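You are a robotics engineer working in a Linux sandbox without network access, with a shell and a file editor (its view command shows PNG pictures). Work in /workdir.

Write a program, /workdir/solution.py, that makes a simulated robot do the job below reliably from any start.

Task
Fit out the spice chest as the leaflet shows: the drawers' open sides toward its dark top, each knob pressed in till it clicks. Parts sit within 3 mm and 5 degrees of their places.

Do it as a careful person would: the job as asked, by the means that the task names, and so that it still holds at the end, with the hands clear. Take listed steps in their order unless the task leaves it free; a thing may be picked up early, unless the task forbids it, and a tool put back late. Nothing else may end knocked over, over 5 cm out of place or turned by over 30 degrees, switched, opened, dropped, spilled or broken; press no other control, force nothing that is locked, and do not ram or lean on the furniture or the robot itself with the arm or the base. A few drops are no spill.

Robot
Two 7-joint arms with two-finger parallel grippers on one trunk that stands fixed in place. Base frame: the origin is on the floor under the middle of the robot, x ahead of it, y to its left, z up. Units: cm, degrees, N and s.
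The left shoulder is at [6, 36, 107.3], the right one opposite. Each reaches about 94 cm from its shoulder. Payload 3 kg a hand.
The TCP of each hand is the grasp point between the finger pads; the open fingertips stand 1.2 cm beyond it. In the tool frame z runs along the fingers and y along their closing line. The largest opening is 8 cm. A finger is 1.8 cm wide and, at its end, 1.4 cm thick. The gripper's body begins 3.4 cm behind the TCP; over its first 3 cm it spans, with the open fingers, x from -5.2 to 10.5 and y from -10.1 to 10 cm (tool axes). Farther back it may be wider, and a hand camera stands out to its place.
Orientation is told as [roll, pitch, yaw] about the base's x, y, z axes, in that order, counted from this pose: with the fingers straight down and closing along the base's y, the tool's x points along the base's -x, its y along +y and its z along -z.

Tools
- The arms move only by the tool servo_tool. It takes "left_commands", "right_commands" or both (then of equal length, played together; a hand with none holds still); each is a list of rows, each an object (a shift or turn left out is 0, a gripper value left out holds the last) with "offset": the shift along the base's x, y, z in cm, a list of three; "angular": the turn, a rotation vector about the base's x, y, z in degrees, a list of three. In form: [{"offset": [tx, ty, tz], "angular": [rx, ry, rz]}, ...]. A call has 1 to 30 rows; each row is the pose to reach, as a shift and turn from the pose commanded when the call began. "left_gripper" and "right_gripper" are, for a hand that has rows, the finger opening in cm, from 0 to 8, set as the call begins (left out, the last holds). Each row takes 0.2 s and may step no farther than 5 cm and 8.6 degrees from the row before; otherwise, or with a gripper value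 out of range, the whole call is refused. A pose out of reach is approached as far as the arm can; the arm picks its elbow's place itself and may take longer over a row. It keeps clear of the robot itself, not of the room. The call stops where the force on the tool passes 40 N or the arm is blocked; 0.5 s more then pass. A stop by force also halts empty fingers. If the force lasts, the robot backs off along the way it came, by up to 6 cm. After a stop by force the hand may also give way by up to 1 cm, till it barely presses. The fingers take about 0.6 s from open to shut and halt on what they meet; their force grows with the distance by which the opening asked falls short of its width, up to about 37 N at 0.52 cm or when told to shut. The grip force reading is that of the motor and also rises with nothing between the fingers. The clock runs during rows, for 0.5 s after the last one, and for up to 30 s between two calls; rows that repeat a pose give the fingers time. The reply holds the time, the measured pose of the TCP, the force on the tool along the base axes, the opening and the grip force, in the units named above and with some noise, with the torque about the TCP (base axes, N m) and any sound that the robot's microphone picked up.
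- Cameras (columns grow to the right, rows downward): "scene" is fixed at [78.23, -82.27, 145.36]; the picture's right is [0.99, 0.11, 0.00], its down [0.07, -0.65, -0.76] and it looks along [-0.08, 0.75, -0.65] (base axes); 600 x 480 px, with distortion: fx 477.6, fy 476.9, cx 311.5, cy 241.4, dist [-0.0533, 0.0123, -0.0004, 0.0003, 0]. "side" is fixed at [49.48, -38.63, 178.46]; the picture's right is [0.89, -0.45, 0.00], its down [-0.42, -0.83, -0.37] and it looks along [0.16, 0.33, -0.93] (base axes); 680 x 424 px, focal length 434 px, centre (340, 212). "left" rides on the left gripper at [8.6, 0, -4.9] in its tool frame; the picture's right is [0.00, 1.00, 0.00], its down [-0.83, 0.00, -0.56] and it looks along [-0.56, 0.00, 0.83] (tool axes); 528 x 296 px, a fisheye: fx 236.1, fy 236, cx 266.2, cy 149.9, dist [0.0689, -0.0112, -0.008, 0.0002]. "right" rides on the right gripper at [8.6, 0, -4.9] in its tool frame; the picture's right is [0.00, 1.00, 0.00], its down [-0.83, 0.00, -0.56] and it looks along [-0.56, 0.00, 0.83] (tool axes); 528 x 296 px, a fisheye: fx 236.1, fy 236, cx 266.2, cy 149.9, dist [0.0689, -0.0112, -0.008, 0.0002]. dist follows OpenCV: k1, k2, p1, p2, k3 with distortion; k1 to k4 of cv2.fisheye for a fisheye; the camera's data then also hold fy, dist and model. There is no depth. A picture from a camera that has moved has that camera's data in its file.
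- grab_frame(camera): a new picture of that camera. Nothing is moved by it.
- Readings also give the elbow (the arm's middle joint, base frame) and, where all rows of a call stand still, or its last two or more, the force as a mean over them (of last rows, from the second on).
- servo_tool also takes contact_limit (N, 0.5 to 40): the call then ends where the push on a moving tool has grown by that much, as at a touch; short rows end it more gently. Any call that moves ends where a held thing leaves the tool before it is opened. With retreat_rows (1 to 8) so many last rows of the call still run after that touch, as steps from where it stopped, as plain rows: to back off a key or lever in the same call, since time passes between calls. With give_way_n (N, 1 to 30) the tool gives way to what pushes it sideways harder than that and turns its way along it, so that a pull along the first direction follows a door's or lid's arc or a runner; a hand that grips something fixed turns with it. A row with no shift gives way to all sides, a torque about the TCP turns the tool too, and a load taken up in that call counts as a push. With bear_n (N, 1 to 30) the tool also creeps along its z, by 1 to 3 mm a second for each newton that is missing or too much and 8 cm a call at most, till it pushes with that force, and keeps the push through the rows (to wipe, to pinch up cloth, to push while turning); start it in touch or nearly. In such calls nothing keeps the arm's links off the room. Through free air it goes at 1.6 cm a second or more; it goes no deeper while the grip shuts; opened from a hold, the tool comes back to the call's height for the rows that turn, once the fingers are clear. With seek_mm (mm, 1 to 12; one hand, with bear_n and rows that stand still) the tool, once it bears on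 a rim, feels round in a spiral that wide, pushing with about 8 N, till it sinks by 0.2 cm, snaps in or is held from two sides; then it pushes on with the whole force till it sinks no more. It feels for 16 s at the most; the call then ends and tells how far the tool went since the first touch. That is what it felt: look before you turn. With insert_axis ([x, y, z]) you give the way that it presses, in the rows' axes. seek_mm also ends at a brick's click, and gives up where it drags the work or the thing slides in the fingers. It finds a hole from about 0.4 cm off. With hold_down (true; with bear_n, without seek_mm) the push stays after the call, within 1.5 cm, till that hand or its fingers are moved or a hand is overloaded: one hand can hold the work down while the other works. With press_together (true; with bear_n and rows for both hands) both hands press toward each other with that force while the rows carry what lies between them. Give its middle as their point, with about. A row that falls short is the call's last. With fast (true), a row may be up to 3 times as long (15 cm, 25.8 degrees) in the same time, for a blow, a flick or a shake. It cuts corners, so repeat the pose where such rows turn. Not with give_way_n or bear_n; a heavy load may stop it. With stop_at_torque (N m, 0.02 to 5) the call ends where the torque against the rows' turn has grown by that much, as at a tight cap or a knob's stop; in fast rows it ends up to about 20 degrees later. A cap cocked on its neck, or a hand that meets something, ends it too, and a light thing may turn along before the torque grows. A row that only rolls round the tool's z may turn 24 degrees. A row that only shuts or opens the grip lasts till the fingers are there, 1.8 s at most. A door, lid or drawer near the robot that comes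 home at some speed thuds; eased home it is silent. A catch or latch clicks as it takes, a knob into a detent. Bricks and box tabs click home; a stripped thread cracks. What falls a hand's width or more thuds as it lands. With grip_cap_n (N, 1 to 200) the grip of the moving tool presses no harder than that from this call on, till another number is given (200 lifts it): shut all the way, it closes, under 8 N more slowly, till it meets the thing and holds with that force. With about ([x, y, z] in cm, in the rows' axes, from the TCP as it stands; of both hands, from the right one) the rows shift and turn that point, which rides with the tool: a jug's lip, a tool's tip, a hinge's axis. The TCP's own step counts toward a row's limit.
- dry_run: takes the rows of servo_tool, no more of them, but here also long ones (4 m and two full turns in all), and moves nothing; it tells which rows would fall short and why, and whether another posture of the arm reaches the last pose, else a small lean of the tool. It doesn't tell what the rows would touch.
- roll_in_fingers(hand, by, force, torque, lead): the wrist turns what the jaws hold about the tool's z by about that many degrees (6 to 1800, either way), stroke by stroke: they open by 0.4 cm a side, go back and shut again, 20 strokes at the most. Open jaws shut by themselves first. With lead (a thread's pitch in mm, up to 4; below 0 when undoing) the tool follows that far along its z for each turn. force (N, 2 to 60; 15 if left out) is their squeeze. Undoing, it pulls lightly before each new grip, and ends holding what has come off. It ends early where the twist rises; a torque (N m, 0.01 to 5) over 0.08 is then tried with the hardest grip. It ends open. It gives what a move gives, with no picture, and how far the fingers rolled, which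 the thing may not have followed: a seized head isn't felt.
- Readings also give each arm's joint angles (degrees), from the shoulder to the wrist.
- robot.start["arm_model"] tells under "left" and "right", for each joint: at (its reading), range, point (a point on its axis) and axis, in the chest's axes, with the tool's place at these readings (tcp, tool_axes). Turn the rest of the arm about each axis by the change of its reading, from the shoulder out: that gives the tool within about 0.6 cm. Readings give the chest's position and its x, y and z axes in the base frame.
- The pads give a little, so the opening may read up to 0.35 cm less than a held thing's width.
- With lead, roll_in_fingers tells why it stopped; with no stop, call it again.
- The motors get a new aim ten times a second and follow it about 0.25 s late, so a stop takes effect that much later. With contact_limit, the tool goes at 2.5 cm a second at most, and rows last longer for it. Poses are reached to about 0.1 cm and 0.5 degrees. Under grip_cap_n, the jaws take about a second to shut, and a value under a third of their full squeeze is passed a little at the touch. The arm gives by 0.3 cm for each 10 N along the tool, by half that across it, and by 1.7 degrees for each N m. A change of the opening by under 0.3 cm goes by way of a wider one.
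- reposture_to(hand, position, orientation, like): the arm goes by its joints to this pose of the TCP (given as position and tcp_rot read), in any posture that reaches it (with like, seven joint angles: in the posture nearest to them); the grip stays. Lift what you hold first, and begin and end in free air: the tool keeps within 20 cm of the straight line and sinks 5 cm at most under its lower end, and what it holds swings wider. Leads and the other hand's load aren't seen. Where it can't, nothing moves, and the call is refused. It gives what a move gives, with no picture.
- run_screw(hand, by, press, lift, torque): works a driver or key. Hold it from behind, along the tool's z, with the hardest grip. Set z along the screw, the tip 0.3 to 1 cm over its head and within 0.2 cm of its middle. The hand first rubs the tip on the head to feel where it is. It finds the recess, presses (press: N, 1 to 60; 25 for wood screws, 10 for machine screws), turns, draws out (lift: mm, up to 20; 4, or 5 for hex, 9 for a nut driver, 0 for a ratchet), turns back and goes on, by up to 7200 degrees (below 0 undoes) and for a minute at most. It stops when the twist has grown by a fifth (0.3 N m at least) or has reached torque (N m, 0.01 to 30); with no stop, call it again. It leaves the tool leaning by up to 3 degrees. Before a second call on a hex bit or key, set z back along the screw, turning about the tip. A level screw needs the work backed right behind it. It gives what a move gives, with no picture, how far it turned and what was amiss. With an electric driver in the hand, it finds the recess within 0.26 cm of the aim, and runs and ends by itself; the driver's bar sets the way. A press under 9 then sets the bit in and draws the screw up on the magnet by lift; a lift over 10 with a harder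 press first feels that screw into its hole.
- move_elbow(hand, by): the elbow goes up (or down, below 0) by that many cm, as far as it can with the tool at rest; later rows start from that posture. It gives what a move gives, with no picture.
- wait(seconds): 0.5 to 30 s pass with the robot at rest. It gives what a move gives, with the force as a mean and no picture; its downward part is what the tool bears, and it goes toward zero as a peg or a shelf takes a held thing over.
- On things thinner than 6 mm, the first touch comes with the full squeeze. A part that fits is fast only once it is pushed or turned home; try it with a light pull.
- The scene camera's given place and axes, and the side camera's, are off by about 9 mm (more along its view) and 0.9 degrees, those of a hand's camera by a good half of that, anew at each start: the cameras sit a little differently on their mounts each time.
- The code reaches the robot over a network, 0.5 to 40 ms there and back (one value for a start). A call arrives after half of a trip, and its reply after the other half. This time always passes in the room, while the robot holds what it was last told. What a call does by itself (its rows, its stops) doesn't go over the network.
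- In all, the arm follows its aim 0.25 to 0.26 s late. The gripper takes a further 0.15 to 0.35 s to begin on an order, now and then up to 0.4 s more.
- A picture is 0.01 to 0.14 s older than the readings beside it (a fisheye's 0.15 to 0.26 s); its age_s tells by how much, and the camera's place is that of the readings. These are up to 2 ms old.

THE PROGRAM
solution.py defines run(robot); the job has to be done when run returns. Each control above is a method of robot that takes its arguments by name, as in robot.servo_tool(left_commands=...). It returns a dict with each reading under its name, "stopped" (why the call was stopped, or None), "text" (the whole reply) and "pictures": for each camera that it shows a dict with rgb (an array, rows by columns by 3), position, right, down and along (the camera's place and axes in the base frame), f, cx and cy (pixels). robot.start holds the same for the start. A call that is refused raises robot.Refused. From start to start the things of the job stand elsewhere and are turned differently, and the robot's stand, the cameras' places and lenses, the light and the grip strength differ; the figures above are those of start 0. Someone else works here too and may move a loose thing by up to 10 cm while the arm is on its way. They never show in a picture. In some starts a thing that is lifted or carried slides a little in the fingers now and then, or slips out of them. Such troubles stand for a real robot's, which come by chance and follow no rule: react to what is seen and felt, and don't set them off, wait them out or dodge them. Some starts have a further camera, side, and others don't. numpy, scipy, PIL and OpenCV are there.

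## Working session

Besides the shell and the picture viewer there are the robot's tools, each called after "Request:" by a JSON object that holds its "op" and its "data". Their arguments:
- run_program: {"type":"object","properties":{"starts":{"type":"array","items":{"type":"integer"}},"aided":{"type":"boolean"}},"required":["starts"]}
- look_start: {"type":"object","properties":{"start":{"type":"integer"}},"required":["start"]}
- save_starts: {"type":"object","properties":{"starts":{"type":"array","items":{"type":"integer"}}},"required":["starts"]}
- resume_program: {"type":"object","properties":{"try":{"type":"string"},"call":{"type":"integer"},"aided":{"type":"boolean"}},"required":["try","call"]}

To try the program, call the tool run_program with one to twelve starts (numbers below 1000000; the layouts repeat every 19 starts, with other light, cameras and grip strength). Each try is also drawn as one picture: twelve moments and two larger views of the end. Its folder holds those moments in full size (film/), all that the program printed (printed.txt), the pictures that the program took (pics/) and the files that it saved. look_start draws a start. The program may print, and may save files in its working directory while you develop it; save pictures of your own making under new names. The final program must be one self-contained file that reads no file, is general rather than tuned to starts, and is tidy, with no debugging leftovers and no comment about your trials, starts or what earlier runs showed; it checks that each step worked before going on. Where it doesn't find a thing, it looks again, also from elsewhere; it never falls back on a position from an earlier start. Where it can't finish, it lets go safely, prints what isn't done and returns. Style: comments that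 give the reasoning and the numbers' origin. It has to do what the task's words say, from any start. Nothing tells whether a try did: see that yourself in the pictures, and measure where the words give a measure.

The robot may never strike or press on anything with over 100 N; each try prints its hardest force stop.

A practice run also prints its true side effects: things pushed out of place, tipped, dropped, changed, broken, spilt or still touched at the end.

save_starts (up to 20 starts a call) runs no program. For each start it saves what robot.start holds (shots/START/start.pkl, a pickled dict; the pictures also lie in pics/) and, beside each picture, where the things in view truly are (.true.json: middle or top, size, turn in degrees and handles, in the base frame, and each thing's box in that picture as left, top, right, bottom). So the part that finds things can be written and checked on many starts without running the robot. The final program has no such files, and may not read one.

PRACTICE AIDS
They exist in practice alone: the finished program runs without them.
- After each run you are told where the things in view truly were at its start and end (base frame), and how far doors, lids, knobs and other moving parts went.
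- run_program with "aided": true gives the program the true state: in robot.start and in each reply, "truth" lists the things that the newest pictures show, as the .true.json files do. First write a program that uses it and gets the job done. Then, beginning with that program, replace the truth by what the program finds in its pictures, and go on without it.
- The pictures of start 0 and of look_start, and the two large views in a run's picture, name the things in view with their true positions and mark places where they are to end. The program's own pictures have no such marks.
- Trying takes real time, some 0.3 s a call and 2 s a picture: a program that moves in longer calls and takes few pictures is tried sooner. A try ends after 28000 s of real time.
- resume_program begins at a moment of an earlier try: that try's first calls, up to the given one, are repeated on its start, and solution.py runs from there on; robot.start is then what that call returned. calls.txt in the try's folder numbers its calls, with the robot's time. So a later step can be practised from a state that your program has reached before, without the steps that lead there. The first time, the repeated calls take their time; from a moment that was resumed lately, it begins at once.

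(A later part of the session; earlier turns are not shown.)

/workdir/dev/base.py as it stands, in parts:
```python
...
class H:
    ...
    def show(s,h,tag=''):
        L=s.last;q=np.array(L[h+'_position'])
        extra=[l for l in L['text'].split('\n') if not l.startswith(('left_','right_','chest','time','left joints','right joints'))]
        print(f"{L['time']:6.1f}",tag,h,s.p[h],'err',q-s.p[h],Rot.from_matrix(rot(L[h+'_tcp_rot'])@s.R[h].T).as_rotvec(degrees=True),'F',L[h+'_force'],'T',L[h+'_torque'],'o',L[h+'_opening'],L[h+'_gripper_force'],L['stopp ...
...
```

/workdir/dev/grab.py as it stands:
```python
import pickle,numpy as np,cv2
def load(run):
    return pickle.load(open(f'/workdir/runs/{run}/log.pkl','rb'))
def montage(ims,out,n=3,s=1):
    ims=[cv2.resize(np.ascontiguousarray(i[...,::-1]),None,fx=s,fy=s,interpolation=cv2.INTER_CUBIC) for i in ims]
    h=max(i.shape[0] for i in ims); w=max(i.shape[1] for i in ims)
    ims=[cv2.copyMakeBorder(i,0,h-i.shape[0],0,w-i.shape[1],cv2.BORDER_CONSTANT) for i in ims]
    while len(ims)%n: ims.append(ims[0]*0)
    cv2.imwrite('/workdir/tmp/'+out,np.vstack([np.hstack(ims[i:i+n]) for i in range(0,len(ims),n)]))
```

View /workdir/tmp/a.png

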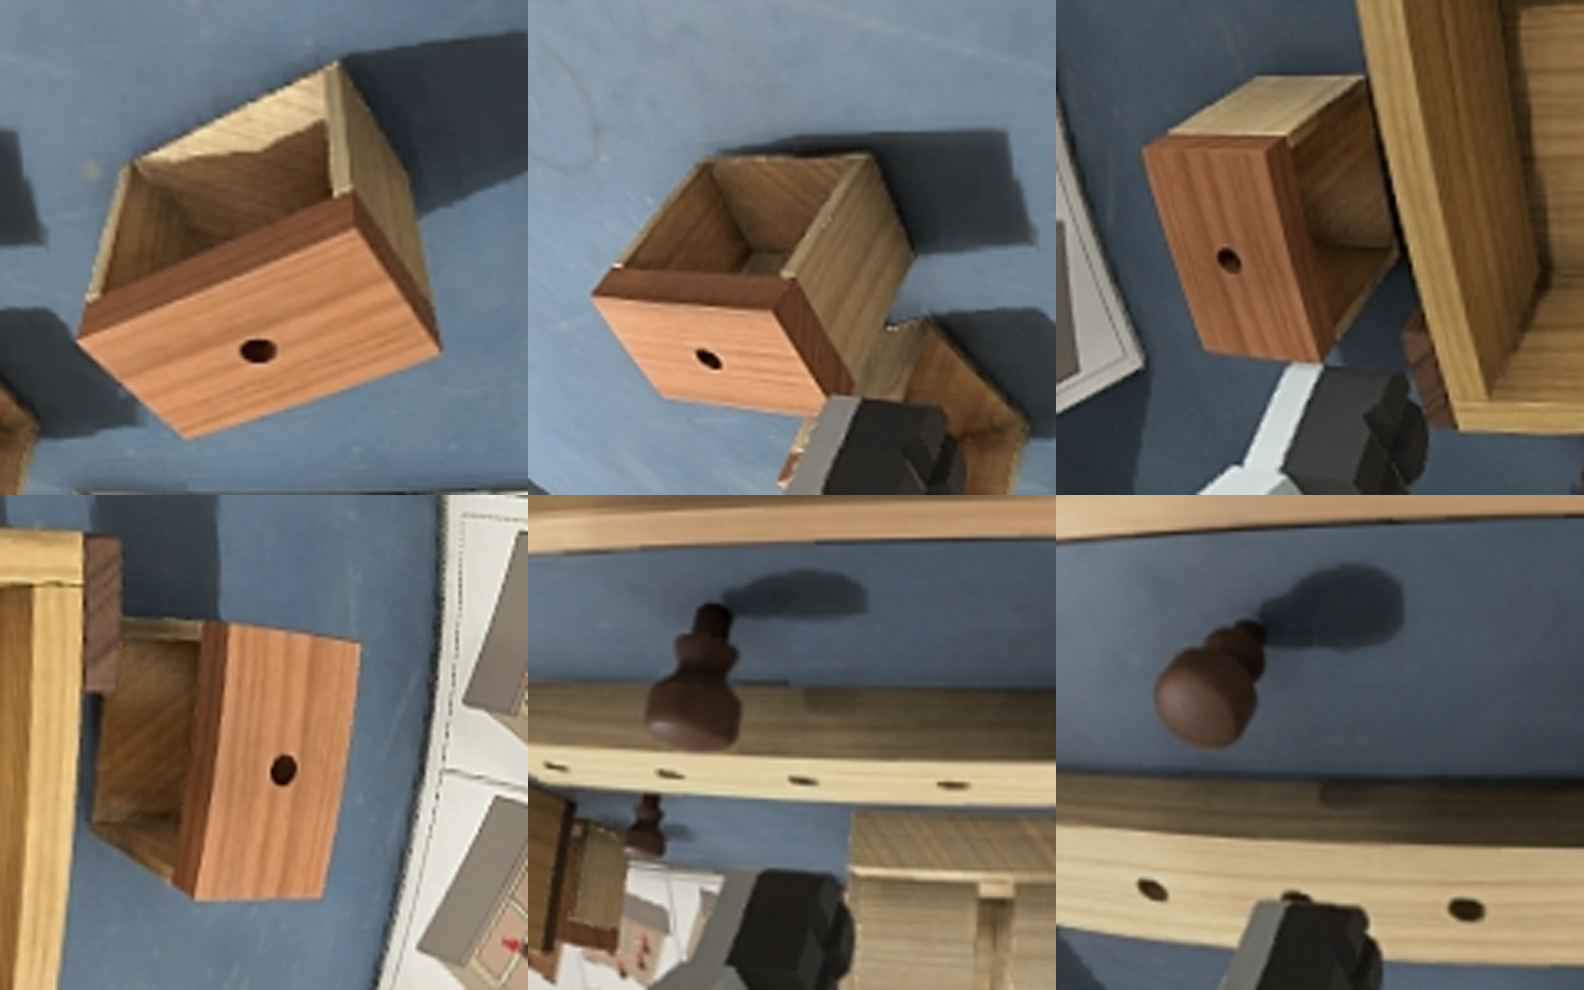

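```bash
cd /workdir && python3 - <<'EOF'
import sys; sys.path.insert(0,'dev')
from grab import *
L=load('005_start5')
for i,(l,r) in enumerate(L[18:],18):
    k=list(r['pictures'])[0]; print(i,k,l[k+'_opening'],l[k+'_position'],end=' | ')
p=L[20][1]['pictures']; p=list(p.values())[0]; print({k:v for k,v in p.items() if k!='rgb'})
ims=[list(r['pictures'].values())[0]['rgb'] for l,r in L[18:]]
montage([ims[i] for i in range(2,len(ims),3)][:9],'a.png',3,1)
EOF
```

```text
18 left 2.93 [80.37, 23.28, 93.94] | 19 left 0.77 [80.37, 23.27, 81.23] | 20 left 0.77 [80.34, 23.28, 93.2] | 21 left 2.97 [74.2, 26.23, 93.97] | 22 left 0.55 [74.12, 26.23, 81.2] | 23 left 0.55 [74.16, 26.27, 93.17] | 24 left 3.01 [74.44, 19.67, 94.03] | 25 left 0.52 [74.51, 19.69, 81.2] | 26 left 0.52 [74.5, 19.71, 93.2] | 27 right 6.5 [73.04, -37.96, 93.91] | 28 right 4.46 [73.01, -38.1, 81.21] | 29 right 4.46 [73.1, -38.12, 93.21] | 30 right 6.47 [64.7, -22.18, 94.05] | 31 right 4.43 [64.7, -22.18, 81.25] | 32 right 4.43 [64.73, -22.22, 93.14] | 33 right 6.55 [75.69, -18.12, 93.99] | 34 right 4.43 [75.68, -18.0, 81.15] | 35 right 4.43 [75.67, -18.04, 93.22] | 36 left 4.05 [80.99, 34.87, 93.89] | 37 left 0.0 [81.44, 35.18, 78.24] | 38 left 0.0 [80.89, 34.84, 88.44] | 39 left 3.99 [60.68, 3.12, 93.98] | 40 left 1.7 [60.61, 3.02, 77.78] | 41 left 1.7 [60.64, 3.08, 89.66] | 42 left 4.01 [73.59, 32.91, 94.03] | 43 left 0.0 [73.85, 33.01, 78.24] | 44 left 0.0 [73.84, 32.97, 90.18] | 45 left 4.0 [66.88, 39.84, 93.89] | 46 left 1.79 [66.88, 39.93, 76.54] | 47 left 1.8 [66.86, 39.86, 88.59] | 48 left 3.97 [58.37, 22.4, 93.9] | 49 left 1.77 [58.45, 22.41, 76.61] | 50 left 1.77 [58.36, 22.37, 88.59] | {'position': array([79.91, 31.78, 98.17]), 'right': array([0.9988, 0.0505, 0.0022]), 'down': array([ 0.0405, -0.8252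,  0.5634]), 'along': array([ 0.0303, -0.5626, -0.8262]), 'f': 236.1, 'cx': 266.2, 'cy': 149.9, 'fy': 236.0, 'dist': array([ 0.0689, -0.0112, -0.008 ,  0.0002]), 'model': 'fisheye', 'age_s': 0.232}
```

View /workdir/tmp/a.png

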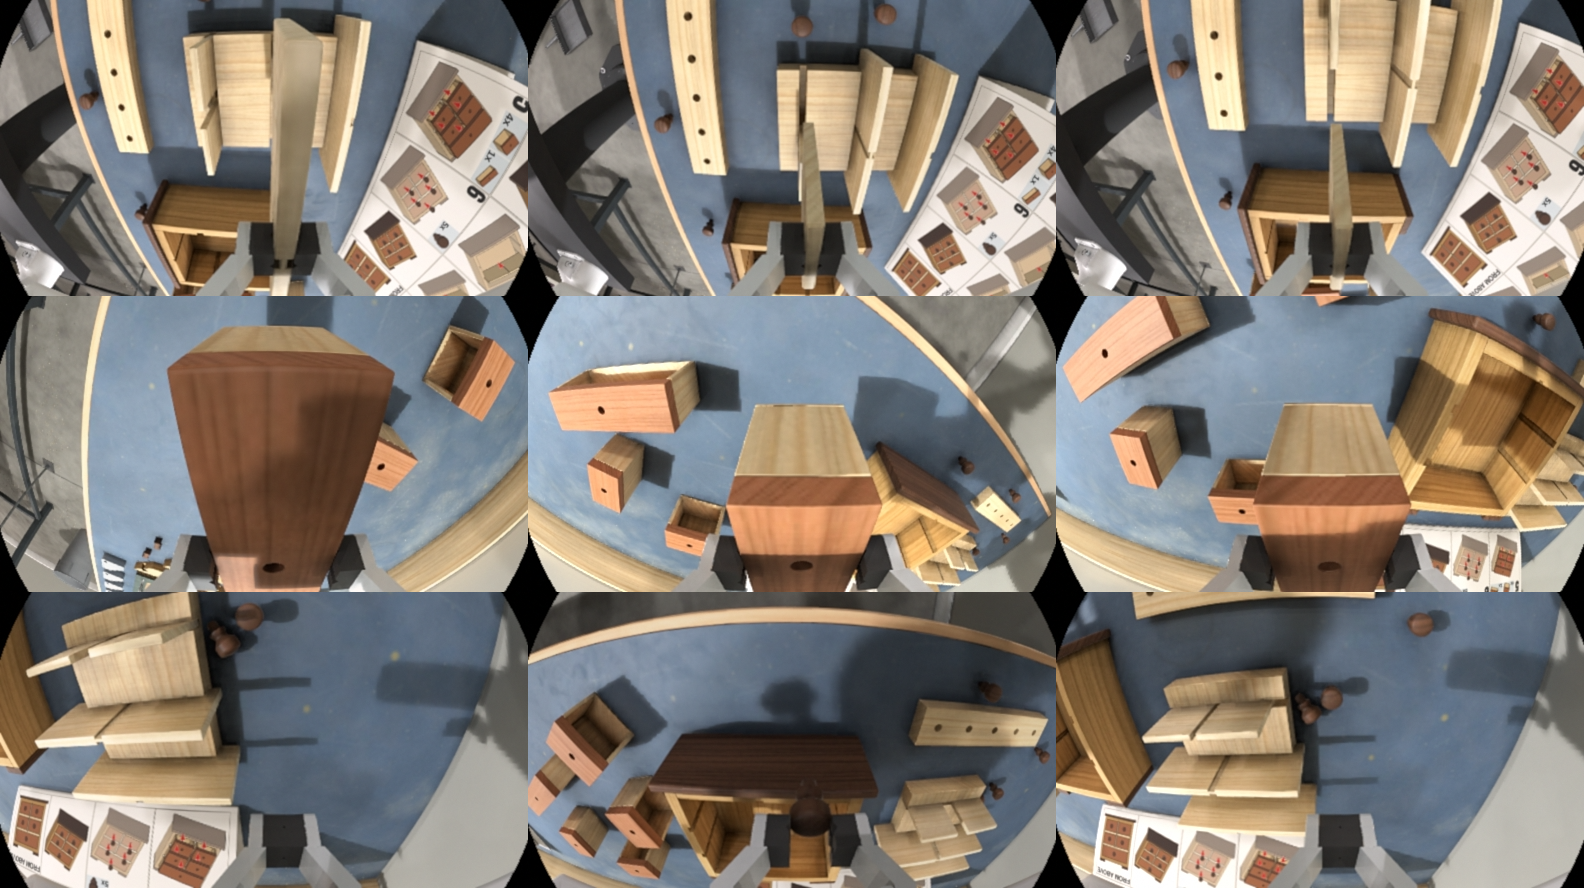

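```bash
cd /workdir/src && cat > a_head.py <<'EOF'
"""Fit out the spice chest: two shelves, two dividers, five drawers and five knobs.

Units are cm, degrees and N.  A pose is a 4 x 4 matrix in the robot's base frame.
"""
import itertools

import cv2
import numpy as np
from scipy import ndimage
from scipy.spatial import cKDTree
from scipy.spatial.transform import Rotation

cv2.setNumThreads(1)

TABLE = 74.0  # height of the bench top


# ---------------------------------------------------------------------------------------------
# Poses
# ---------------------------------------------------------------------------------------------
def pose(position=(0, 0, 0), turn=(0, 0, 0)):
    """Pose from a position and a rotation vector."""
    result = np.eye(4)
    result[:3, :3] = Rotation.from_rotvec(turn, degrees=True).as_matrix()
    result[:3, 3] = position
    return result


def level_pose(x, y, z, yaw):
    return pose((x, y, z), (0, 0, yaw))


def inverse(frame):
    result = np.eye(4)
    result[:3, :3] = frame[:3, :3].T
    result[:3, 3] = -frame[:3, 3] @ frame[:3, :3]
    return result


def to_world(frame, points):
    return np.asarray(points, float) @ frame[:3, :3].T + frame[:3, 3]


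def to_local(frame, points):
    return (np.asarray(points, float) - frame[:3, 3]) @ frame[:3, :3]


def shifted(frame, shift):
    result = frame.copy()
    result[:3, 3] += shift
    return result


def turn_between(first, second):
    """Rotation vector, in base axes, that takes the first pose's axes to the second's."""
    return Rotation.from_matrix(second[:3, :3] @ first[:3, :3].T).as_rotvec(degrees=True)


def yaw_of(frame):
    return np.degrees(np.arctan2(frame[1, 0], frame[0, 0]))


def tilt_of(frame):
    return np.degrees(np.arccos(np.clip(frame[2, 2], -1, 1)))


def wrapped(angle):
    return (angle + 180) % 360 - 180


def unit(vectors):
    return vectors / (np.linalg.norm(vectors, axis=-1, keepdims=True) + 1e-12)


EOF
cat > b_shapes.py <<'EOF'
# ---------------------------------------------------------------------------------------------
# Shapes.  All sizes were measured on the kit in close-up pictures.  Each shape stands on z = 0
# with its middle on the z axis; +y is the side that has to face the chest's dark top.
# ---------------------------------------------------------------------------------------------
def box(x0, x1, y0, y1, z0, z1):
    return np.sort([[x0, y0, z0], [x1, y1, z1]], axis=0).astype(float)


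def depth_in(boxes, points):
    """For each point and box: how far the point lies inside it (negative: outside)."""
    points = points[:, None]
    return np.minimum(points - boxes[:, 0], boxes[:, 1] - points).min(axis=2)


class Boards:
    """A thing made of boxes.  Boxes in `darker` are of another wood, so their joints show."""

    def __init__(self, boxes, darker=(), holes=(), spacing=0.4):
        self.boxes = np.array(list(boxes) + list(darker))
        self.low, self.high = self.boxes[:, 0].min(axis=0), self.boxes[:, 1].max(axis=0)
        wood = np.array([1] * len(boxes) + [2] * len(darker))
        points, tangents = [], []
        for corners, axis in itertools.product(self.boxes, range(3)):
            across = [k for k in range(3) if k != axis]
            count = max(1, int((corners[1, axis] - corners[0, axis]) / spacing))
            for sides in itertools.product((0, 1), repeat=2):
                line = np.zeros((count, 3))
                line[:, axis] = np.linspace(*corners[:, axis], 2 * count + 1)[1::2]
                line[:, across] = corners[sides, across]
                # Probe the four quarters round the edge: it shows unless it is buried or lies
                # in a flat face of one wood.
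                quarters = []
                for signs in itertools.product((-0.01, 0.01), repeat=2):
                    probe = line.copy()
                    probe[:, across] += signs
                    quarters.append(((depth_in(self.boxes, probe) > 0) * wood).max(axis=1))
                quarters = np.array(quarters)
                filled = (quarters > 0).sum(axis=0)
                shows = (filled % 2 == 1) | ((filled == 2) & (quarters.sum(axis=0) == 3))
                points += list(line[shows])
                tangents += [np.eye(3)[axis]] * shows.sum()
        for x, y, radius in holes:
            for angle in np.radians(np.arange(0, 360, 30)):
                points.append([x + radius * np.cos(angle), y + radius * np.sin(angle), self.high[2]])
                tangents.append([-np.sin(angle), np.cos(angle), 0])
        self.points, self.tangents = np.array(points), np.array(tangents)

    def edges(self, eye):
        """Points on the edges that can be seen from `eye`, and the edges' directions there."""
        shows = ~behind(self.boxes, eye, self.points)
        return self.points[shows], self.tangents[shows]


class Turned:
    """A thing turned on a lathe, as convex pieces given by (height, radius) pairs."""

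    def __init__(self, pieces):
        angles = np.radians(np.arange(0, 360, 10))
        self.pieces = [np.array([[r * np.cos(a), r * np.sin(a), z] for z, r in piece for a in angles])
                       for piece in pieces]
        self.points = np.vstack(self.pieces)
        self.low, self.high = self.points.min(axis=0), self.points.max(axis=0)
        self.boxes = np.array([[p.min(axis=0), p.max(axis=0)] for p in self.pieces]) * [0.9, 0.9, 1]

    def edges(self, eye):
        """Points on the outline as seen from `eye`, and the outline's directions there."""
        ahead = unit((self.low + self.high) / 2 - eye)
        sideways = unit(np.cross(ahead, np.eye(3)[np.argmin(np.abs(ahead))]))
        axes = np.array([sideways, np.cross(ahead, sideways)]).T
        distance = np.linalg.norm(eye)

        def flat(points):
            return ((points - eye) @ axes / ((points - eye) @ ahead)[:, None] * distance).astype(np.float32)

        hulls = [piece[cv2.convexHull(flat(piece), returnPoints=False)[:, 0]] for piece in self.pieces]
        points, tangents = [], []
        for hull in hulls:
            ring = np.vstack([hull, hull[:1]])
            way = np.r_[0, np.cumsum(np.linalg.norm(np.diff(flat(ring), axis=0), axis=1))]
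            stops = np.arange(0.05, way[-1], 0.16)
            on = np.array([np.interp(stops, way, ring[:, k]) for k in range(3)]).T
            along = unit(np.diff(ring, axis=0))[np.searchsorted(way, stops) - 1]
            others = [flat(other) for other in hulls if other is not hull]
            outer = [all(cv2.pointPolygonTest(other, tuple(map(float, p)), True) < -0.04 for other in others)
                     for p in flat(on)]
            points.append(on[outer])
            tangents.append(along[outer])
        return np.vstack(points), np.vstack(tangents)


def behind(boxes, eye, points):
    """Which points one of the boxes hides from the eye.  The boxes are shaved by 0.02 so that
    they do not hide their own edges."""
    rays = points - eye
    rays = np.where(np.abs(rays) < 1e-9, 1e-9, rays)[:, None]
    first, second = (boxes[:, 0] + 0.02 - eye) / rays, (boxes[:, 1] - 0.02 - eye) / rays
    enter, leave = np.minimum(first, second).max(axis=2), np.maximum(first, second).min(axis=2)
    return ((enter < leave) & (enter < 1) & (leave > 0)).any(axis=1)


EOF
cat > b2_kit.py <<'EOF'
FLOOR, RIM = 0.55, 7.55  # heights of the inside of the case's back panel and of its walls
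DEPTH = 7.0  # height of every shelf, divider and drawer
SHELF_Y = 2.7  # the shelves' grooves lie this far to either side of the case's middle


def case_shape():
    """The case lies on its back: 15.2 x 15.4 inside, walls 1.2 thick, a dark top and dark feet."""
    walls = [box(-8.8, 8.8, -8.9, 8.9, 0, FLOOR), box(-8.8, 8.8, -8.9, -7.7, 0, RIM),
             box(-8.8, 8.8, 7.92, 8.9, 0, RIM)]
    dark = [box(-9.53, 9.53, 8.9, 9.83, 0, 8.15)]
    for side in (-1, 1):
        walls += [box(side * 8.0, side * 8.8, -8.9, 8.9, 0, RIM), box(side * 0.33, side * 8.8, 7.7, 8.9, 0, RIM)]
        for y0, y1 in ((-8.9, -SHELF_Y - 0.43), (-SHELF_Y + 0.43, SHELF_Y - 0.43), (SHELF_Y + 0.43, 8.9)):
            walls.append(box(side * 7.6, side * 8.8, y0, y1, 0, RIM))
        dark.append(box(side * 5.24, side * 8.8, -9.8, -8.9, 0, RIM))
    return Boards(walls, dark, spacing=0.6)


def shelf_shape(grooved_sides):
    """15.9 x 0.8, with a groove 0.66 wide and 0.22 deep down the middle of the given faces."""
    web = [side * (0.18 if side in grooved_sides else 0.4) for side in (-1, 1)]
    return Boards([box(-7.95, -0.33, -0.4, 0.4, 0, DEPTH), box(0.33, 7.95, -0.4, 0.4, 0, DEPTH),
                   box(-7.95, 7.95, *web, 0, DEPTH)])


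def drawer_shape(half_length):
    """A drawer stands on its back, with its red front up and its open side toward +y."""
    x, y = half_length - 0.05, 2.2
    sides = [box(side * x, side * (x - 0.45), -y, y, 0, 6.1) for side in (-1, 1)]
    return Boards(sides + [box(-x, x, -y, -y + 0.4, 0, 6.1), box(-x, x, -y, y - 0.1, 0, 0.45)],
                  [box(-half_length, half_length, -2.25, 2.25, 6.1, DEPTH)], holes=[(0, 0, 0.42)])


SHAPES = {
    'case': case_shape(),
    'lower shelf': shelf_shape((1,)),
    'upper shelf': shelf_shape((-1, 1)),
    'divider': Boards([box(-2.5, 2.5, -0.3, 0.3, 0, DEPTH)], spacing=0.3),
    'small drawer': drawer_shape(3.56),
    'wide drawer': drawer_shape(7.52),
    'knob': Turned([[(0, 0.4), (0.9, 0.4)], [(0.9, 0.65), (1.1, 0.65), (1.5, 0.45)],
                    [(1.5, 0.45), (2.0, 0.93), (2.6, 0.93), (2.85, 0.65), (3.0, 0.2)]]),
    'rest': Boards([box(-6, 6, -8.5, 8.5, 0, 2.5)], spacing=0.6),
    'rack': Boards([box(-10.5, 10.5, -2.2, 2.2, 0, 1.9)], holes=[(x, 0, 0.45) for x in range(-8, 9, 4)],
                   spacing=0.6),
}


class Thing:
    """A thing of the job, where it is believed to be."""

    def __init__(self, kind, frame):
        self.kind, self.shape, self.pose = kind, SHAPES[kind], frame
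        self.radius = np.linalg.norm(self.shape.high - self.shape.low) / 2

    @property
    def middle(self):
        return to_world(self.pose, (self.shape.low + self.shape.high) / 2)


EOF
cat > c_vision.py <<'EOF'
# ---------------------------------------------------------------------------------------------
# Measuring: a shape's edges are laid over the hand cameras' pictures and drawn onto the edges
# found there.
# ---------------------------------------------------------------------------------------------
# How far a fit may move a thing: x, y, z (cm) and turns (degrees), in the thing's own axes.
SLIDES = np.array([3, 3, 1e-3, 1e-3, 1e-3, 20])
TUMBLES = np.array([1, 1, 1, 10, 10, 10])
MOUNT_ERROR = np.array([0.5, 0.5, 0.5, 0.6, 0.6, 0.6])  # as stated for the hand cameras
SHAKE = np.array([0.02, 0.02, 0.02, 0.03, 0.03, 0.03])  # of one picture against its readings
PIXEL_NOISE = 1.0  # neighbouring points of an edge err together, so each counts for little


def finger_boxes(opening):
    """What the fingers hide, in the tool frame: the tips, and the links that slant outward."""
    boxes = []
    for side in (-1, 1):
        for inner, outer, z0, z1 in ((0, 1.75, -0.6, 1.45), (0.1, 2.6, -1.6, -0.1), (0.4, 6.0, -5, -1.0)):
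            boxes.append(box(-1.25, 1.25, side * (opening / 2 + inner), side * (opening / 2 + outer), z0, z1))
    return np.array(boxes)


class View:
    """One picture of a hand camera.  `mount` is that camera's correction, shared by its views."""

    def __init__(self, picture, mount, tool, opening):
        self.image = cv2.GaussianBlur(np.ascontiguousarray(picture['rgb']), (0, 0), 0.5)
        self.stated = np.eye(4)
        axes = np.array([picture['right'], picture['down'], picture['along']]).T
        self.stated[:3, :3] = Rotation.from_matrix(axes).as_matrix()
        self.stated[:3, 3] = picture['position']
        self.focal = np.array([picture['f'], picture['fy']])
        self.centre = np.array([picture['cx'], picture['cy']])
        self.lens = np.r_[np.array(picture['dist'])[::-1], 1.0]
        self.mount, self.shake = mount, np.zeros(6)
        self.tool, self.fingers = tool, finger_boxes(opening)
        self.update()

    def update(self):
        error = self.mount + self.shake
        self.pose = self.stated @ pose(error[:3], error[3:])
        self.eye = self.pose[:3, 3]

    def pixels_of_local(self, points):
        off_axis = np.hypot(points[..., 0], points[..., 1]) + 1e-9
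        angle = np.minimum(np.arctan2(off_axis, points[..., 2]), 1.5)
        scale = angle * np.polyval(self.lens, angle ** 2) / off_axis
        return points[..., :2] * scale[..., None] * self.focal + self.centre

    def pixels(self, points):
        return self.pixels_of_local(to_local(self.pose, points))

    def covers(self, points, pixels):
        """Which points lie in the picture's round field and are not hidden by the fingers."""
        height, width = self.image.shape[:2]
        inside = ((pixels > 4) & (pixels < [width - 5, height - 5])).all(axis=1)
        inside &= np.linalg.norm(pixels - self.centre, axis=1) < 0.49 * width
        low = np.flatnonzero(inside & (pixels[:, 1] > 0.6 * height))
        inside[low] = ~behind(self.fingers, to_local(self.tool, self.eye), to_local(self.tool, points[low]))
        return inside

    def hidden(self, points, things):
        """Which points one of the things hides."""
        result = np.zeros(len(points), bool)
        rays = unit(points - self.eye)
        for thing in things:
            toward = thing.middle - self.eye
            near = np.flatnonzero(toward @ toward - (rays @ toward) ** 2 < thing.radius ** 2)
            if len(near):
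                result[near] |= behind(thing.shape.boxes, to_local(thing.pose, self.eye),
                                       to_local(thing.pose, points[near]))
        return result

    def colours(self, pixels):
        return cv2.remap(self.image, pixels.astype(np.float32), None, cv2.INTER_LINEAR).astype(np.float32)


class Trace:
    """The edge points of one thing that one view should show."""

    def __init__(self, view, thing, scene):
        self.view, self.thing = view, thing
        points, tangents = thing.shape.edges(to_local(thing.pose, view.eye))
        world = to_world(thing.pose, points)
        pixels = view.pixels(world)
        shows = view.covers(world, pixels)
        shows[shows] = ~view.hidden(world[shows], [other for other in scene if other is not thing])
        points, pixels = points[shows], pixels[shows]
        along = (view.pixels(to_world(thing.pose, points + 0.01 * tangents[shows])) - pixels) / 0.01
        normals = unit(along)[:, ::-1] * [1, -1]
        # Two parallel edges under 2.5 pixels apart blur into one, which lies at neither.
        clear = np.ones(len(points), bool)
        if len(points):
            first, second = cKDTree(pixels).query_pairs(5, output_type='ndarray').T
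            gap = np.abs(((pixels[first] - pixels[second]) * normals[first]).sum(axis=1))
            merged = (np.abs((normals[first] * normals[second]).sum(axis=1)) > 0.95) & (gap > 0.9) & (gap < 2.5)
            clear[first[merged]] = clear[second[merged]] = False
        self.points, self.normals = points[clear], normals[clear]
        self.target = self.weight = None

    def linearise(self):
        """The points' pixels, and how they move across their edges with the thing and the camera."""
        view, frame = self.view, self.thing.pose
        local = to_local(view.pose, to_world(frame, self.points))
        pixels = view.pixels_of_local(local)
        slope = np.stack([((view.pixels_of_local(local + step) - pixels) * self.normals).sum(axis=1) / 1e-3
                          for step in np.eye(3) * 1e-3], axis=1)
        own = slope @ view.pose[:3, :3].T @ frame[:3, :3]
        by_thing = np.hstack([own, np.radians(np.cross(self.points, own))])
        by_camera = -np.hstack([slope, np.radians(np.cross(local, slope))])
        return pixels, by_thing, by_camera

    def contrast(self, pixels, reach):
        """Relative contrast across each edge, every half pixel from -reach to reach."""
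        steps = np.arange(-reach - 0.5, reach + 0.6, 0.5)
        line = pixels[:, None] + steps[:, None] * self.normals[:, None]
        along = self.normals[:, None, ::-1] * [1, -1]
        colours = sum(self.view.colours(line + k * along) for k in (-1, 0, 1)) / 3
        change = colours[:, 2:] - colours[:, :-2]
        # A change of hue counts double: shadows and grain change only the brightness.
        shade = unit(colours[:, 1:-1] + 5)
        bright = (change * shade).sum(axis=2)
        hue = np.maximum((change ** 2).sum(axis=2) - bright ** 2, 0)
        return steps[1:-1], np.sqrt(bright ** 2 + 4 * hue) / (colours[:, 1:-1].mean(axis=2) + 25)

    def snap(self, spread):
        """Pick, for each point, the best edge of the picture within about `spread` pixels."""
        pixels = self.view.pixels(to_world(self.thing.pose, self.points))
        steps, contrast = self.contrast(pixels, np.ceil(2 * spread + 1))
        middle = contrast[:, 1:-1]
        peak = (middle >= contrast[:, :-2]) & (middle > contrast[:, 2:])
        merit = peak * np.minimum(middle, 0.35) * np.exp(-0.5 * (steps[1:-1] / spread) ** 2)
        rows, best = np.arange(len(pixels)), merit.argmax(axis=1)
        before, at, after = (contrast[rows, best + k] for k in range(3))
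        found = merit.max(axis=1) > 0
        self.offset = found * (steps[best + 1] + 0.25 * (before - after) / np.minimum(before - 2 * at + after, -1e-6))
        self.weight = found * np.clip((at - 0.05) / 0.15, 0, 1)  # grain and noise stay under 0.05
        self.target = (pixels * self.normals).sum(axis=1) + self.offset


def traces_of(things, views, scene):
    traces = [Trace(view, thing, scene) for thing in things for view in views]
    return [trace for trace in traces if len(trace.points) >= 6]


def adjust(traces, freedom, anchors, tolerance, calibrate):
    """Robust least squares on the snapped traces.  `freedom` tells how far each thing may be from
    its anchor pose.  With `calibrate`, the cameras' mounts are fitted as well."""
    things = list(freedom)
    views = list({id(trace.view): trace.view for trace in traces}.values())
    mounts = list({id(view.mount): view.mount for view in views}.values()) if calibrate else []
    slot = {id(item): 6 * k + np.arange(6) for k, item in enumerate(things + views + mounts)}
    sigma = np.concatenate([freedom[thing] for thing in things] + [SHAKE] * len(views) + [MOUNT_ERROR] * len(mounts))
    for _ in range(3):
        moved = [inverse(anchors[thing]) @ thing.pose for thing in things]
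        state = np.concatenate([np.r_[frame[:3, 3], turn_between(np.eye(4), frame)] for frame in moved]
                               + [view.shake for view in views] + mounts)
        normal, pull = np.diag(sigma ** -2.0), -state / sigma ** 2
        for trace in traces:
            pixels, by_thing, by_camera = trace.linearise()
            miss = trace.target - (pixels * trace.normals).sum(axis=1)
            weight = trace.weight / (1 + (miss / tolerance) ** 2) / PIXEL_NOISE ** 2
            index, slopes = [slot[id(trace.thing)], slot[id(trace.view)]], [by_thing, by_camera]
            if calibrate:
                index, slopes = index + [slot[id(trace.view.mount)]], slopes + [by_camera]
            index, slopes = np.concatenate(index), np.hstack(slopes)
            normal[np.ix_(index, index)] += slopes.T @ (slopes * weight[:, None])
            pull[index] += slopes.T @ (miss * weight)
        step = np.linalg.solve(normal, pull)
        for thing in things:
            thing.pose = thing.pose @ pose(*step[slot[id(thing)]].reshape(2, 3))
        for mount in mounts:
            mount += step[slot[id(mount)]]
        for view in views:
            view.shake += step[slot[id(view)]]
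            view.update()
    doubt = np.sqrt(np.diag(np.linalg.inv(normal)))
    return {thing: doubt[slot[id(thing)]] for thing in things}


def fit(freedom, views, scene, spreads=(3, 2, 1.2, 1.0), calibrate=False):
    """Fit the things named in `freedom` to the views; returns each one's standard errors."""
    anchors = {thing: thing.pose.copy() for thing in freedom}
    doubt = dict(freedom)
    for spread in spreads:
        traces = traces_of(freedom, views, scene)
        for trace in traces:
            trace.snap(spread)
        if traces:
            doubt = adjust(traces, freedom, anchors, 0.4 * spread, calibrate)
    return doubt


def support(thing, views, scene):
    """The share of the thing's expected edge points that the views show, and their number."""
    traces = traces_of([thing], views, scene)
    for trace in traces:
        trace.snap(1.2)
    count = sum(len(trace.points) for trace in traces)
    found = sum((trace.weight * (np.abs(trace.offset) < 0.9)).sum() for trace in traces)
    return found / max(count, 1), count


def align(thing, views, scene, reach, turn, steps=(7, 7, 4), axes=(0, 1, 5)):
    """Try shifts of up to `reach` and turns of up to `turn`, and keep the one that puts most edge
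    points on contrast.  Unlike fit(), this is not caught by a neighbouring edge."""
    spans = [reach if axis < 3 else turn for axis in axes]
    trials = np.array(list(itertools.product(*[np.linspace(-s, s, 2 * n + 1) for s, n in zip(spans, steps)])),
                      np.float32)
    score = -1e-3 * np.abs(trials).sum(axis=1)
    for trace in traces_of([thing], views, scene):
        keep = slice(None, None, 1 + len(trace.points) // 150)
        trace.points, trace.normals = trace.points[keep], trace.normals[keep]
        pixels, by_thing, _ = trace.linearise()
        slopes = by_thing[:, axes].astype(np.float32)
        window = int(min(40, (np.abs(slopes) @ spans).max() + 2))
        offsets, contrast = trace.contrast(pixels, window)
        grid = np.median(np.abs(slopes * spans / steps).max(axis=1))  # pixels from one trial to the next
        contrast = ndimage.gaussian_filter1d(np.clip(contrast - 0.04, 0, 0.3), max(1.0, 0.8 * grid), axis=1)
        index = np.clip(np.rint(2 * (slopes @ trials.T - offsets[0])).astype(np.int32), 0, len(offsets) - 1)
        score += np.take_along_axis(contrast, index, axis=1).sum(axis=0)
    step = np.zeros(6)
    step[list(axes)] = trials[score.argmax()]
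    thing.pose = thing.pose @ pose(step[:3], step[3:])


EOF
cd /workdir && cat > dev/lib.py <<'EOF'
import os
os.environ['OMP_NUM_THREADS']='1'; os.environ['OPENBLAS_NUM_THREADS']='1'
import glob,pickle,time,sys
for f in sorted(glob.glob('/workdir/src/*.py')): exec(compile(open(f).read(),f,'exec'))
np.set_printoptions(precision=3,suppress=True,linewidth=200)
RUNS=[f'004_start{i}' for i in (0,1,3,7,8,18)]+[f'005_start{i}' for i in (2,5,6,9,10,11,12,13,14,15,16,17)]
def tool_of(l,h):
    T=np.eye(4); T[:3,:3]=Rotation.from_euler('xyz',l[h+'_tcp_rot'],degrees=True).as_matrix()@np.diag([-1.,1,-1]); T[:3,3]=l[h+'_position']; return T
def mkview(l,r,mounts):
    h=list(r['pictures'])[0]
    return View(r['pictures'][h],mounts[h],tool_of(l,h),l[h+'_opening'])
KIND={'spice chest case':'case','one-groove shelf':'lower shelf','two-groove shelf':'upper shelf','divider':'divider','small drawer':'small drawer','wide drawer':'wide drawer','drawer knob':'knob','knob rack':'rack','shelf rest':'rest'}
def truth_things(lists):
    th={}
    for L in lists:
        for t in L:
            if t['name'] in KIND: th[(t['name'],tuple(t['centre']))]=t
    out=[]
    for t in th.values():
        x=Thing(KIND[t['name']],level_pose(*t['centre'][:2],t['foot_top_z'][0],t['yaw'])); x.t=t; out.append(x)
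    return out
def survey(run):
    L=pickle.load(open(f'/workdir/runs/{run}/log.pkl','rb'))
    mounts={'left':np.zeros(6),'right':np.zeros(6)}
    E=L[1:17] if not run.startswith('002') else L
    return [mkview(l,r,mounts) for l,r in E],truth_things([r['truth'] for l,r in E]),mounts,L
def draw(v,things,scene=None,s=2):
    im=cv2.resize(v.image[...,::-1].copy(),None,fx=s,fy=s,interpolation=cv2.INTER_CUBIC)
    for tr in traces_of(things,[v],scene or things):
        tr.snap(1.2)
        for p,o,w in zip(v.pixels(to_world(tr.thing.pose,tr.points)),tr.offset,tr.weight):
            cv2.circle(im,tuple(np.round(((p+.5)*s-.5)*16).astype(int)),16,(0,255,0) if abs(o)<.9 and w>.3 else (0,0,255),-1,cv2.LINE_AA,4)
    return im
def sheet(ims,out,n=2):
    h=max(i.shape[0] for i in ims); w=max(i.shape[1] for i in ims)
    ims=[cv2.copyMakeBorder(i,0,h-i.shape[0],0,w-i.shape[1],cv2.BORDER_CONSTANT) for i in ims]
    while len(ims)%n: ims.append(ims[0]*0)
    cv2.imwrite('/workdir/tmp/'+out,np.vstack([np.hstack(ims[i:i+n]) for i in range(0,len(ims),n)]))
EOF
cat > dev/t1.py <<'EOF'
from lib import *
for run in sys.argv[1:]:
    vs,th,mounts,L=survey(run)
    t0=time.time()
    p0={t:t.pose.copy() for t in th}
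    big={t:SLIDES for t in th if t.kind in('case','small drawer','wide drawer','rack')}
    fit(big,vs,th,(6,5,4,3,2,1.2),True)
    fit({t:SLIDES if t.kind!='knob' else SLIDES*[1,1,1,1,1,1e-3] for t in th},vs,th,(2,1.2,1),True)
    print(run,time.time()-t0,mounts)
    print('shake rms',np.sqrt(np.mean([v.shake**2 for v in vs],0)))
    for t in th:
        d=inverse(p0[t])@t.pose
        print(f'{t.kind:14s}',d[:3,3],round(yaw_of(d),2),np.round(support(t,vs,th),2))
sheet([draw(vs[i],th,s=1.5) for i in (0,1,4,5,10,13)],'a.png')
EOF
cd dev && python3 t1.py 005_start5
```

```text
Traceback (most recent call last):
  File "/workdir/dev/t1.py", line 1, in <module>
    from lib import *
  File "/workdir/dev/lib.py", line 4, in <module>
    for f in sorted(glob.glob('/workdir/src/*.py')): exec(compile(open(f).read(),f,'exec'))
                                                     ~~~~^^^^^^^^^^^^^^^^^^^^^^^^^^^^^^^^^^
  File "/workdir/src/b2_kit.py", line 35, in <module>
    'case': case_shape(),
            ~~~~~~~~~~^^
  File "/workdir/src/b2_kit.py", line 8, in case_shape
    walls = [box(-8.8, 8.8, -8.9, 8.9, 0, FLOOR), box(-8.8, 8.8, -8.9, -7.7, 0, RIM),
             ^^^
NameError: name 'box' is not defined
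```

View /workdir/tmp/a.png

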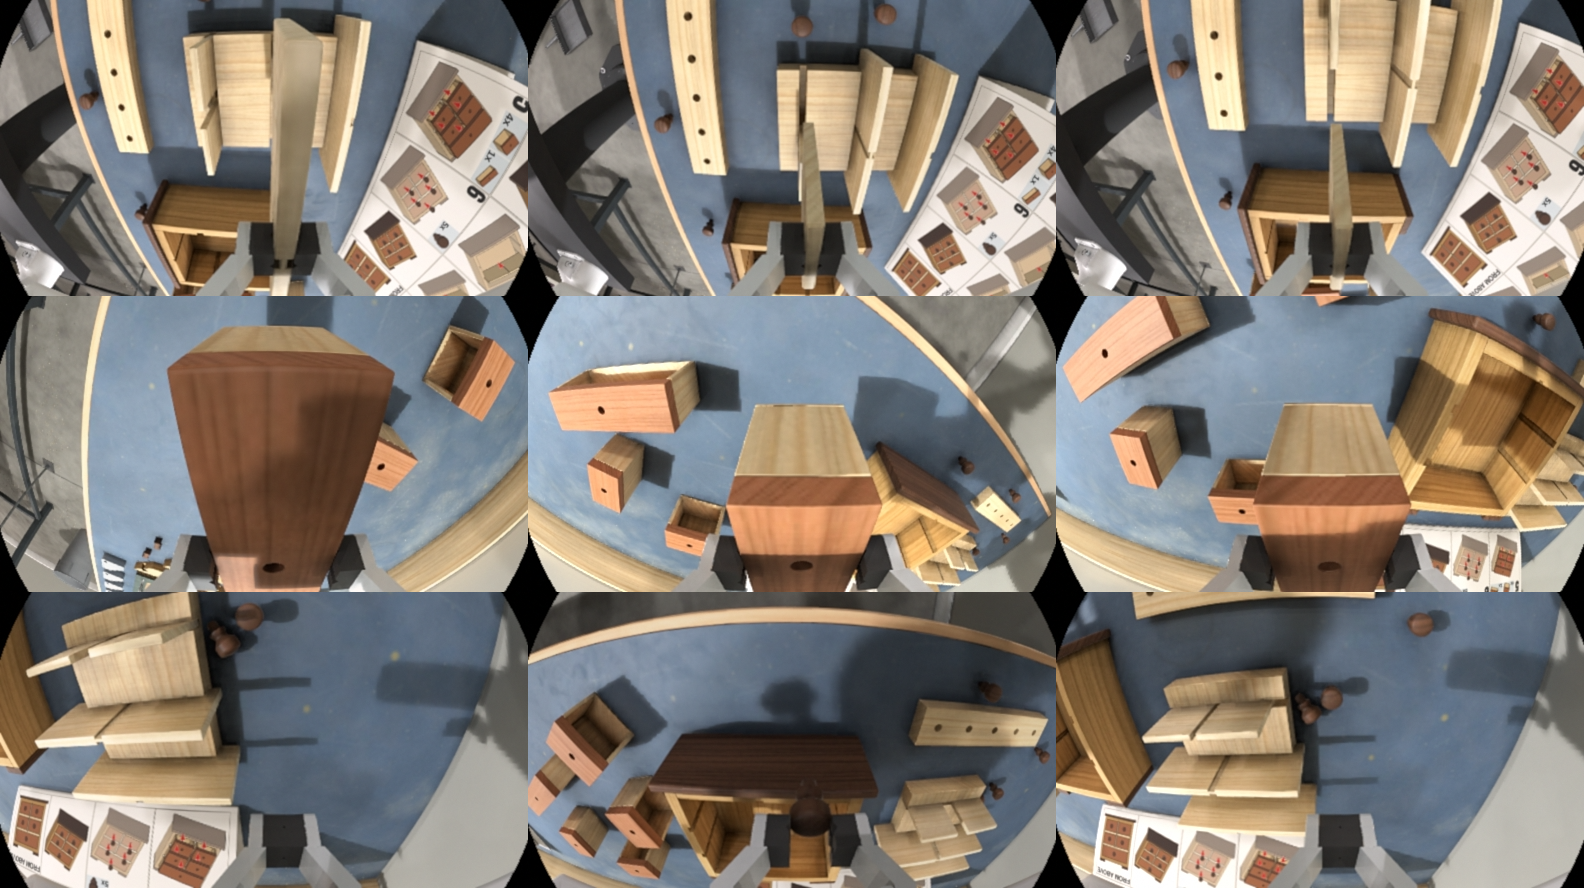

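```bash
cd /workdir/src && mv a_head.py 10_head.py && mv b_shapes.py 20_shapes.py && mv b2_kit.py 25_kit.py && mv c_vision.py 30_vision.py && cd ../dev && python3 t1.py 005_start5
```

```text
005_start5 10.74950623512268 {'left': array([-0.547,  0.13 , -0.026, -0.246, -0.368, -0.534]), 'right': array([-0.252, -0.297,  0.614, -0.406,  0.18 , -0.266])}
shake rms [0.027 0.02  0.017 0.028 0.05  0.05 ]
case           [-0.085 -0.111  0.   ] -0.05 [   0.89 7441.  ]
lower shelf    [ 0.106  0.097 -0.   ] -0.0 [   0.93 1498.  ]
upper shelf    [ 0.127  0.028 -0.   ] 0.0 [   0.85 1258.  ]
divider        [ 0.106  0.075 -0.   ] 0.82 [  0.68 539.  ]
divider        [ 0.175  0.11  -0.   ] 0.44 [  0.66 647.  ]
wide drawer    [-0.036 -0.004  0.   ] 0.18 [   0.83 2070.  ]
small drawer   [ 0.101 -0.104 -0.   ] 0.52 [   0.79 1770.  ]
small drawer   [ 0.099 -0.113 -0.   ] -0.7 [   0.79 1660.  ]
small drawer   [-0.164 -0.075 -0.   ] -1.04 [   0.79 1776.  ]
small drawer   [-0.085  0.065  0.   ] -0.14 [   0.8 1755. ]
knob           [ 0.108 -0.062  0.   ] 0.0 [  0.89 266.  ]
knob           [-0.096  0.106  0.   ] -0.0 [  0.91 349.  ]
knob           [-0.151  0.036 -0.   ] 0.0 [  0.95 272.  ]
knob           [-0.133  0.046 -0.   ] -0.0 [  0.93 281.  ]
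knob           [0.104 0.061 0.   ] 0.0 [  0.9 327. ]
rack           [0.126 0.133 0.   ] -0.04 [   0.77 1739.  ]
rest           [ 0.131  0.042 -0.   ] -0.14 [  0.89 939.  ]
```

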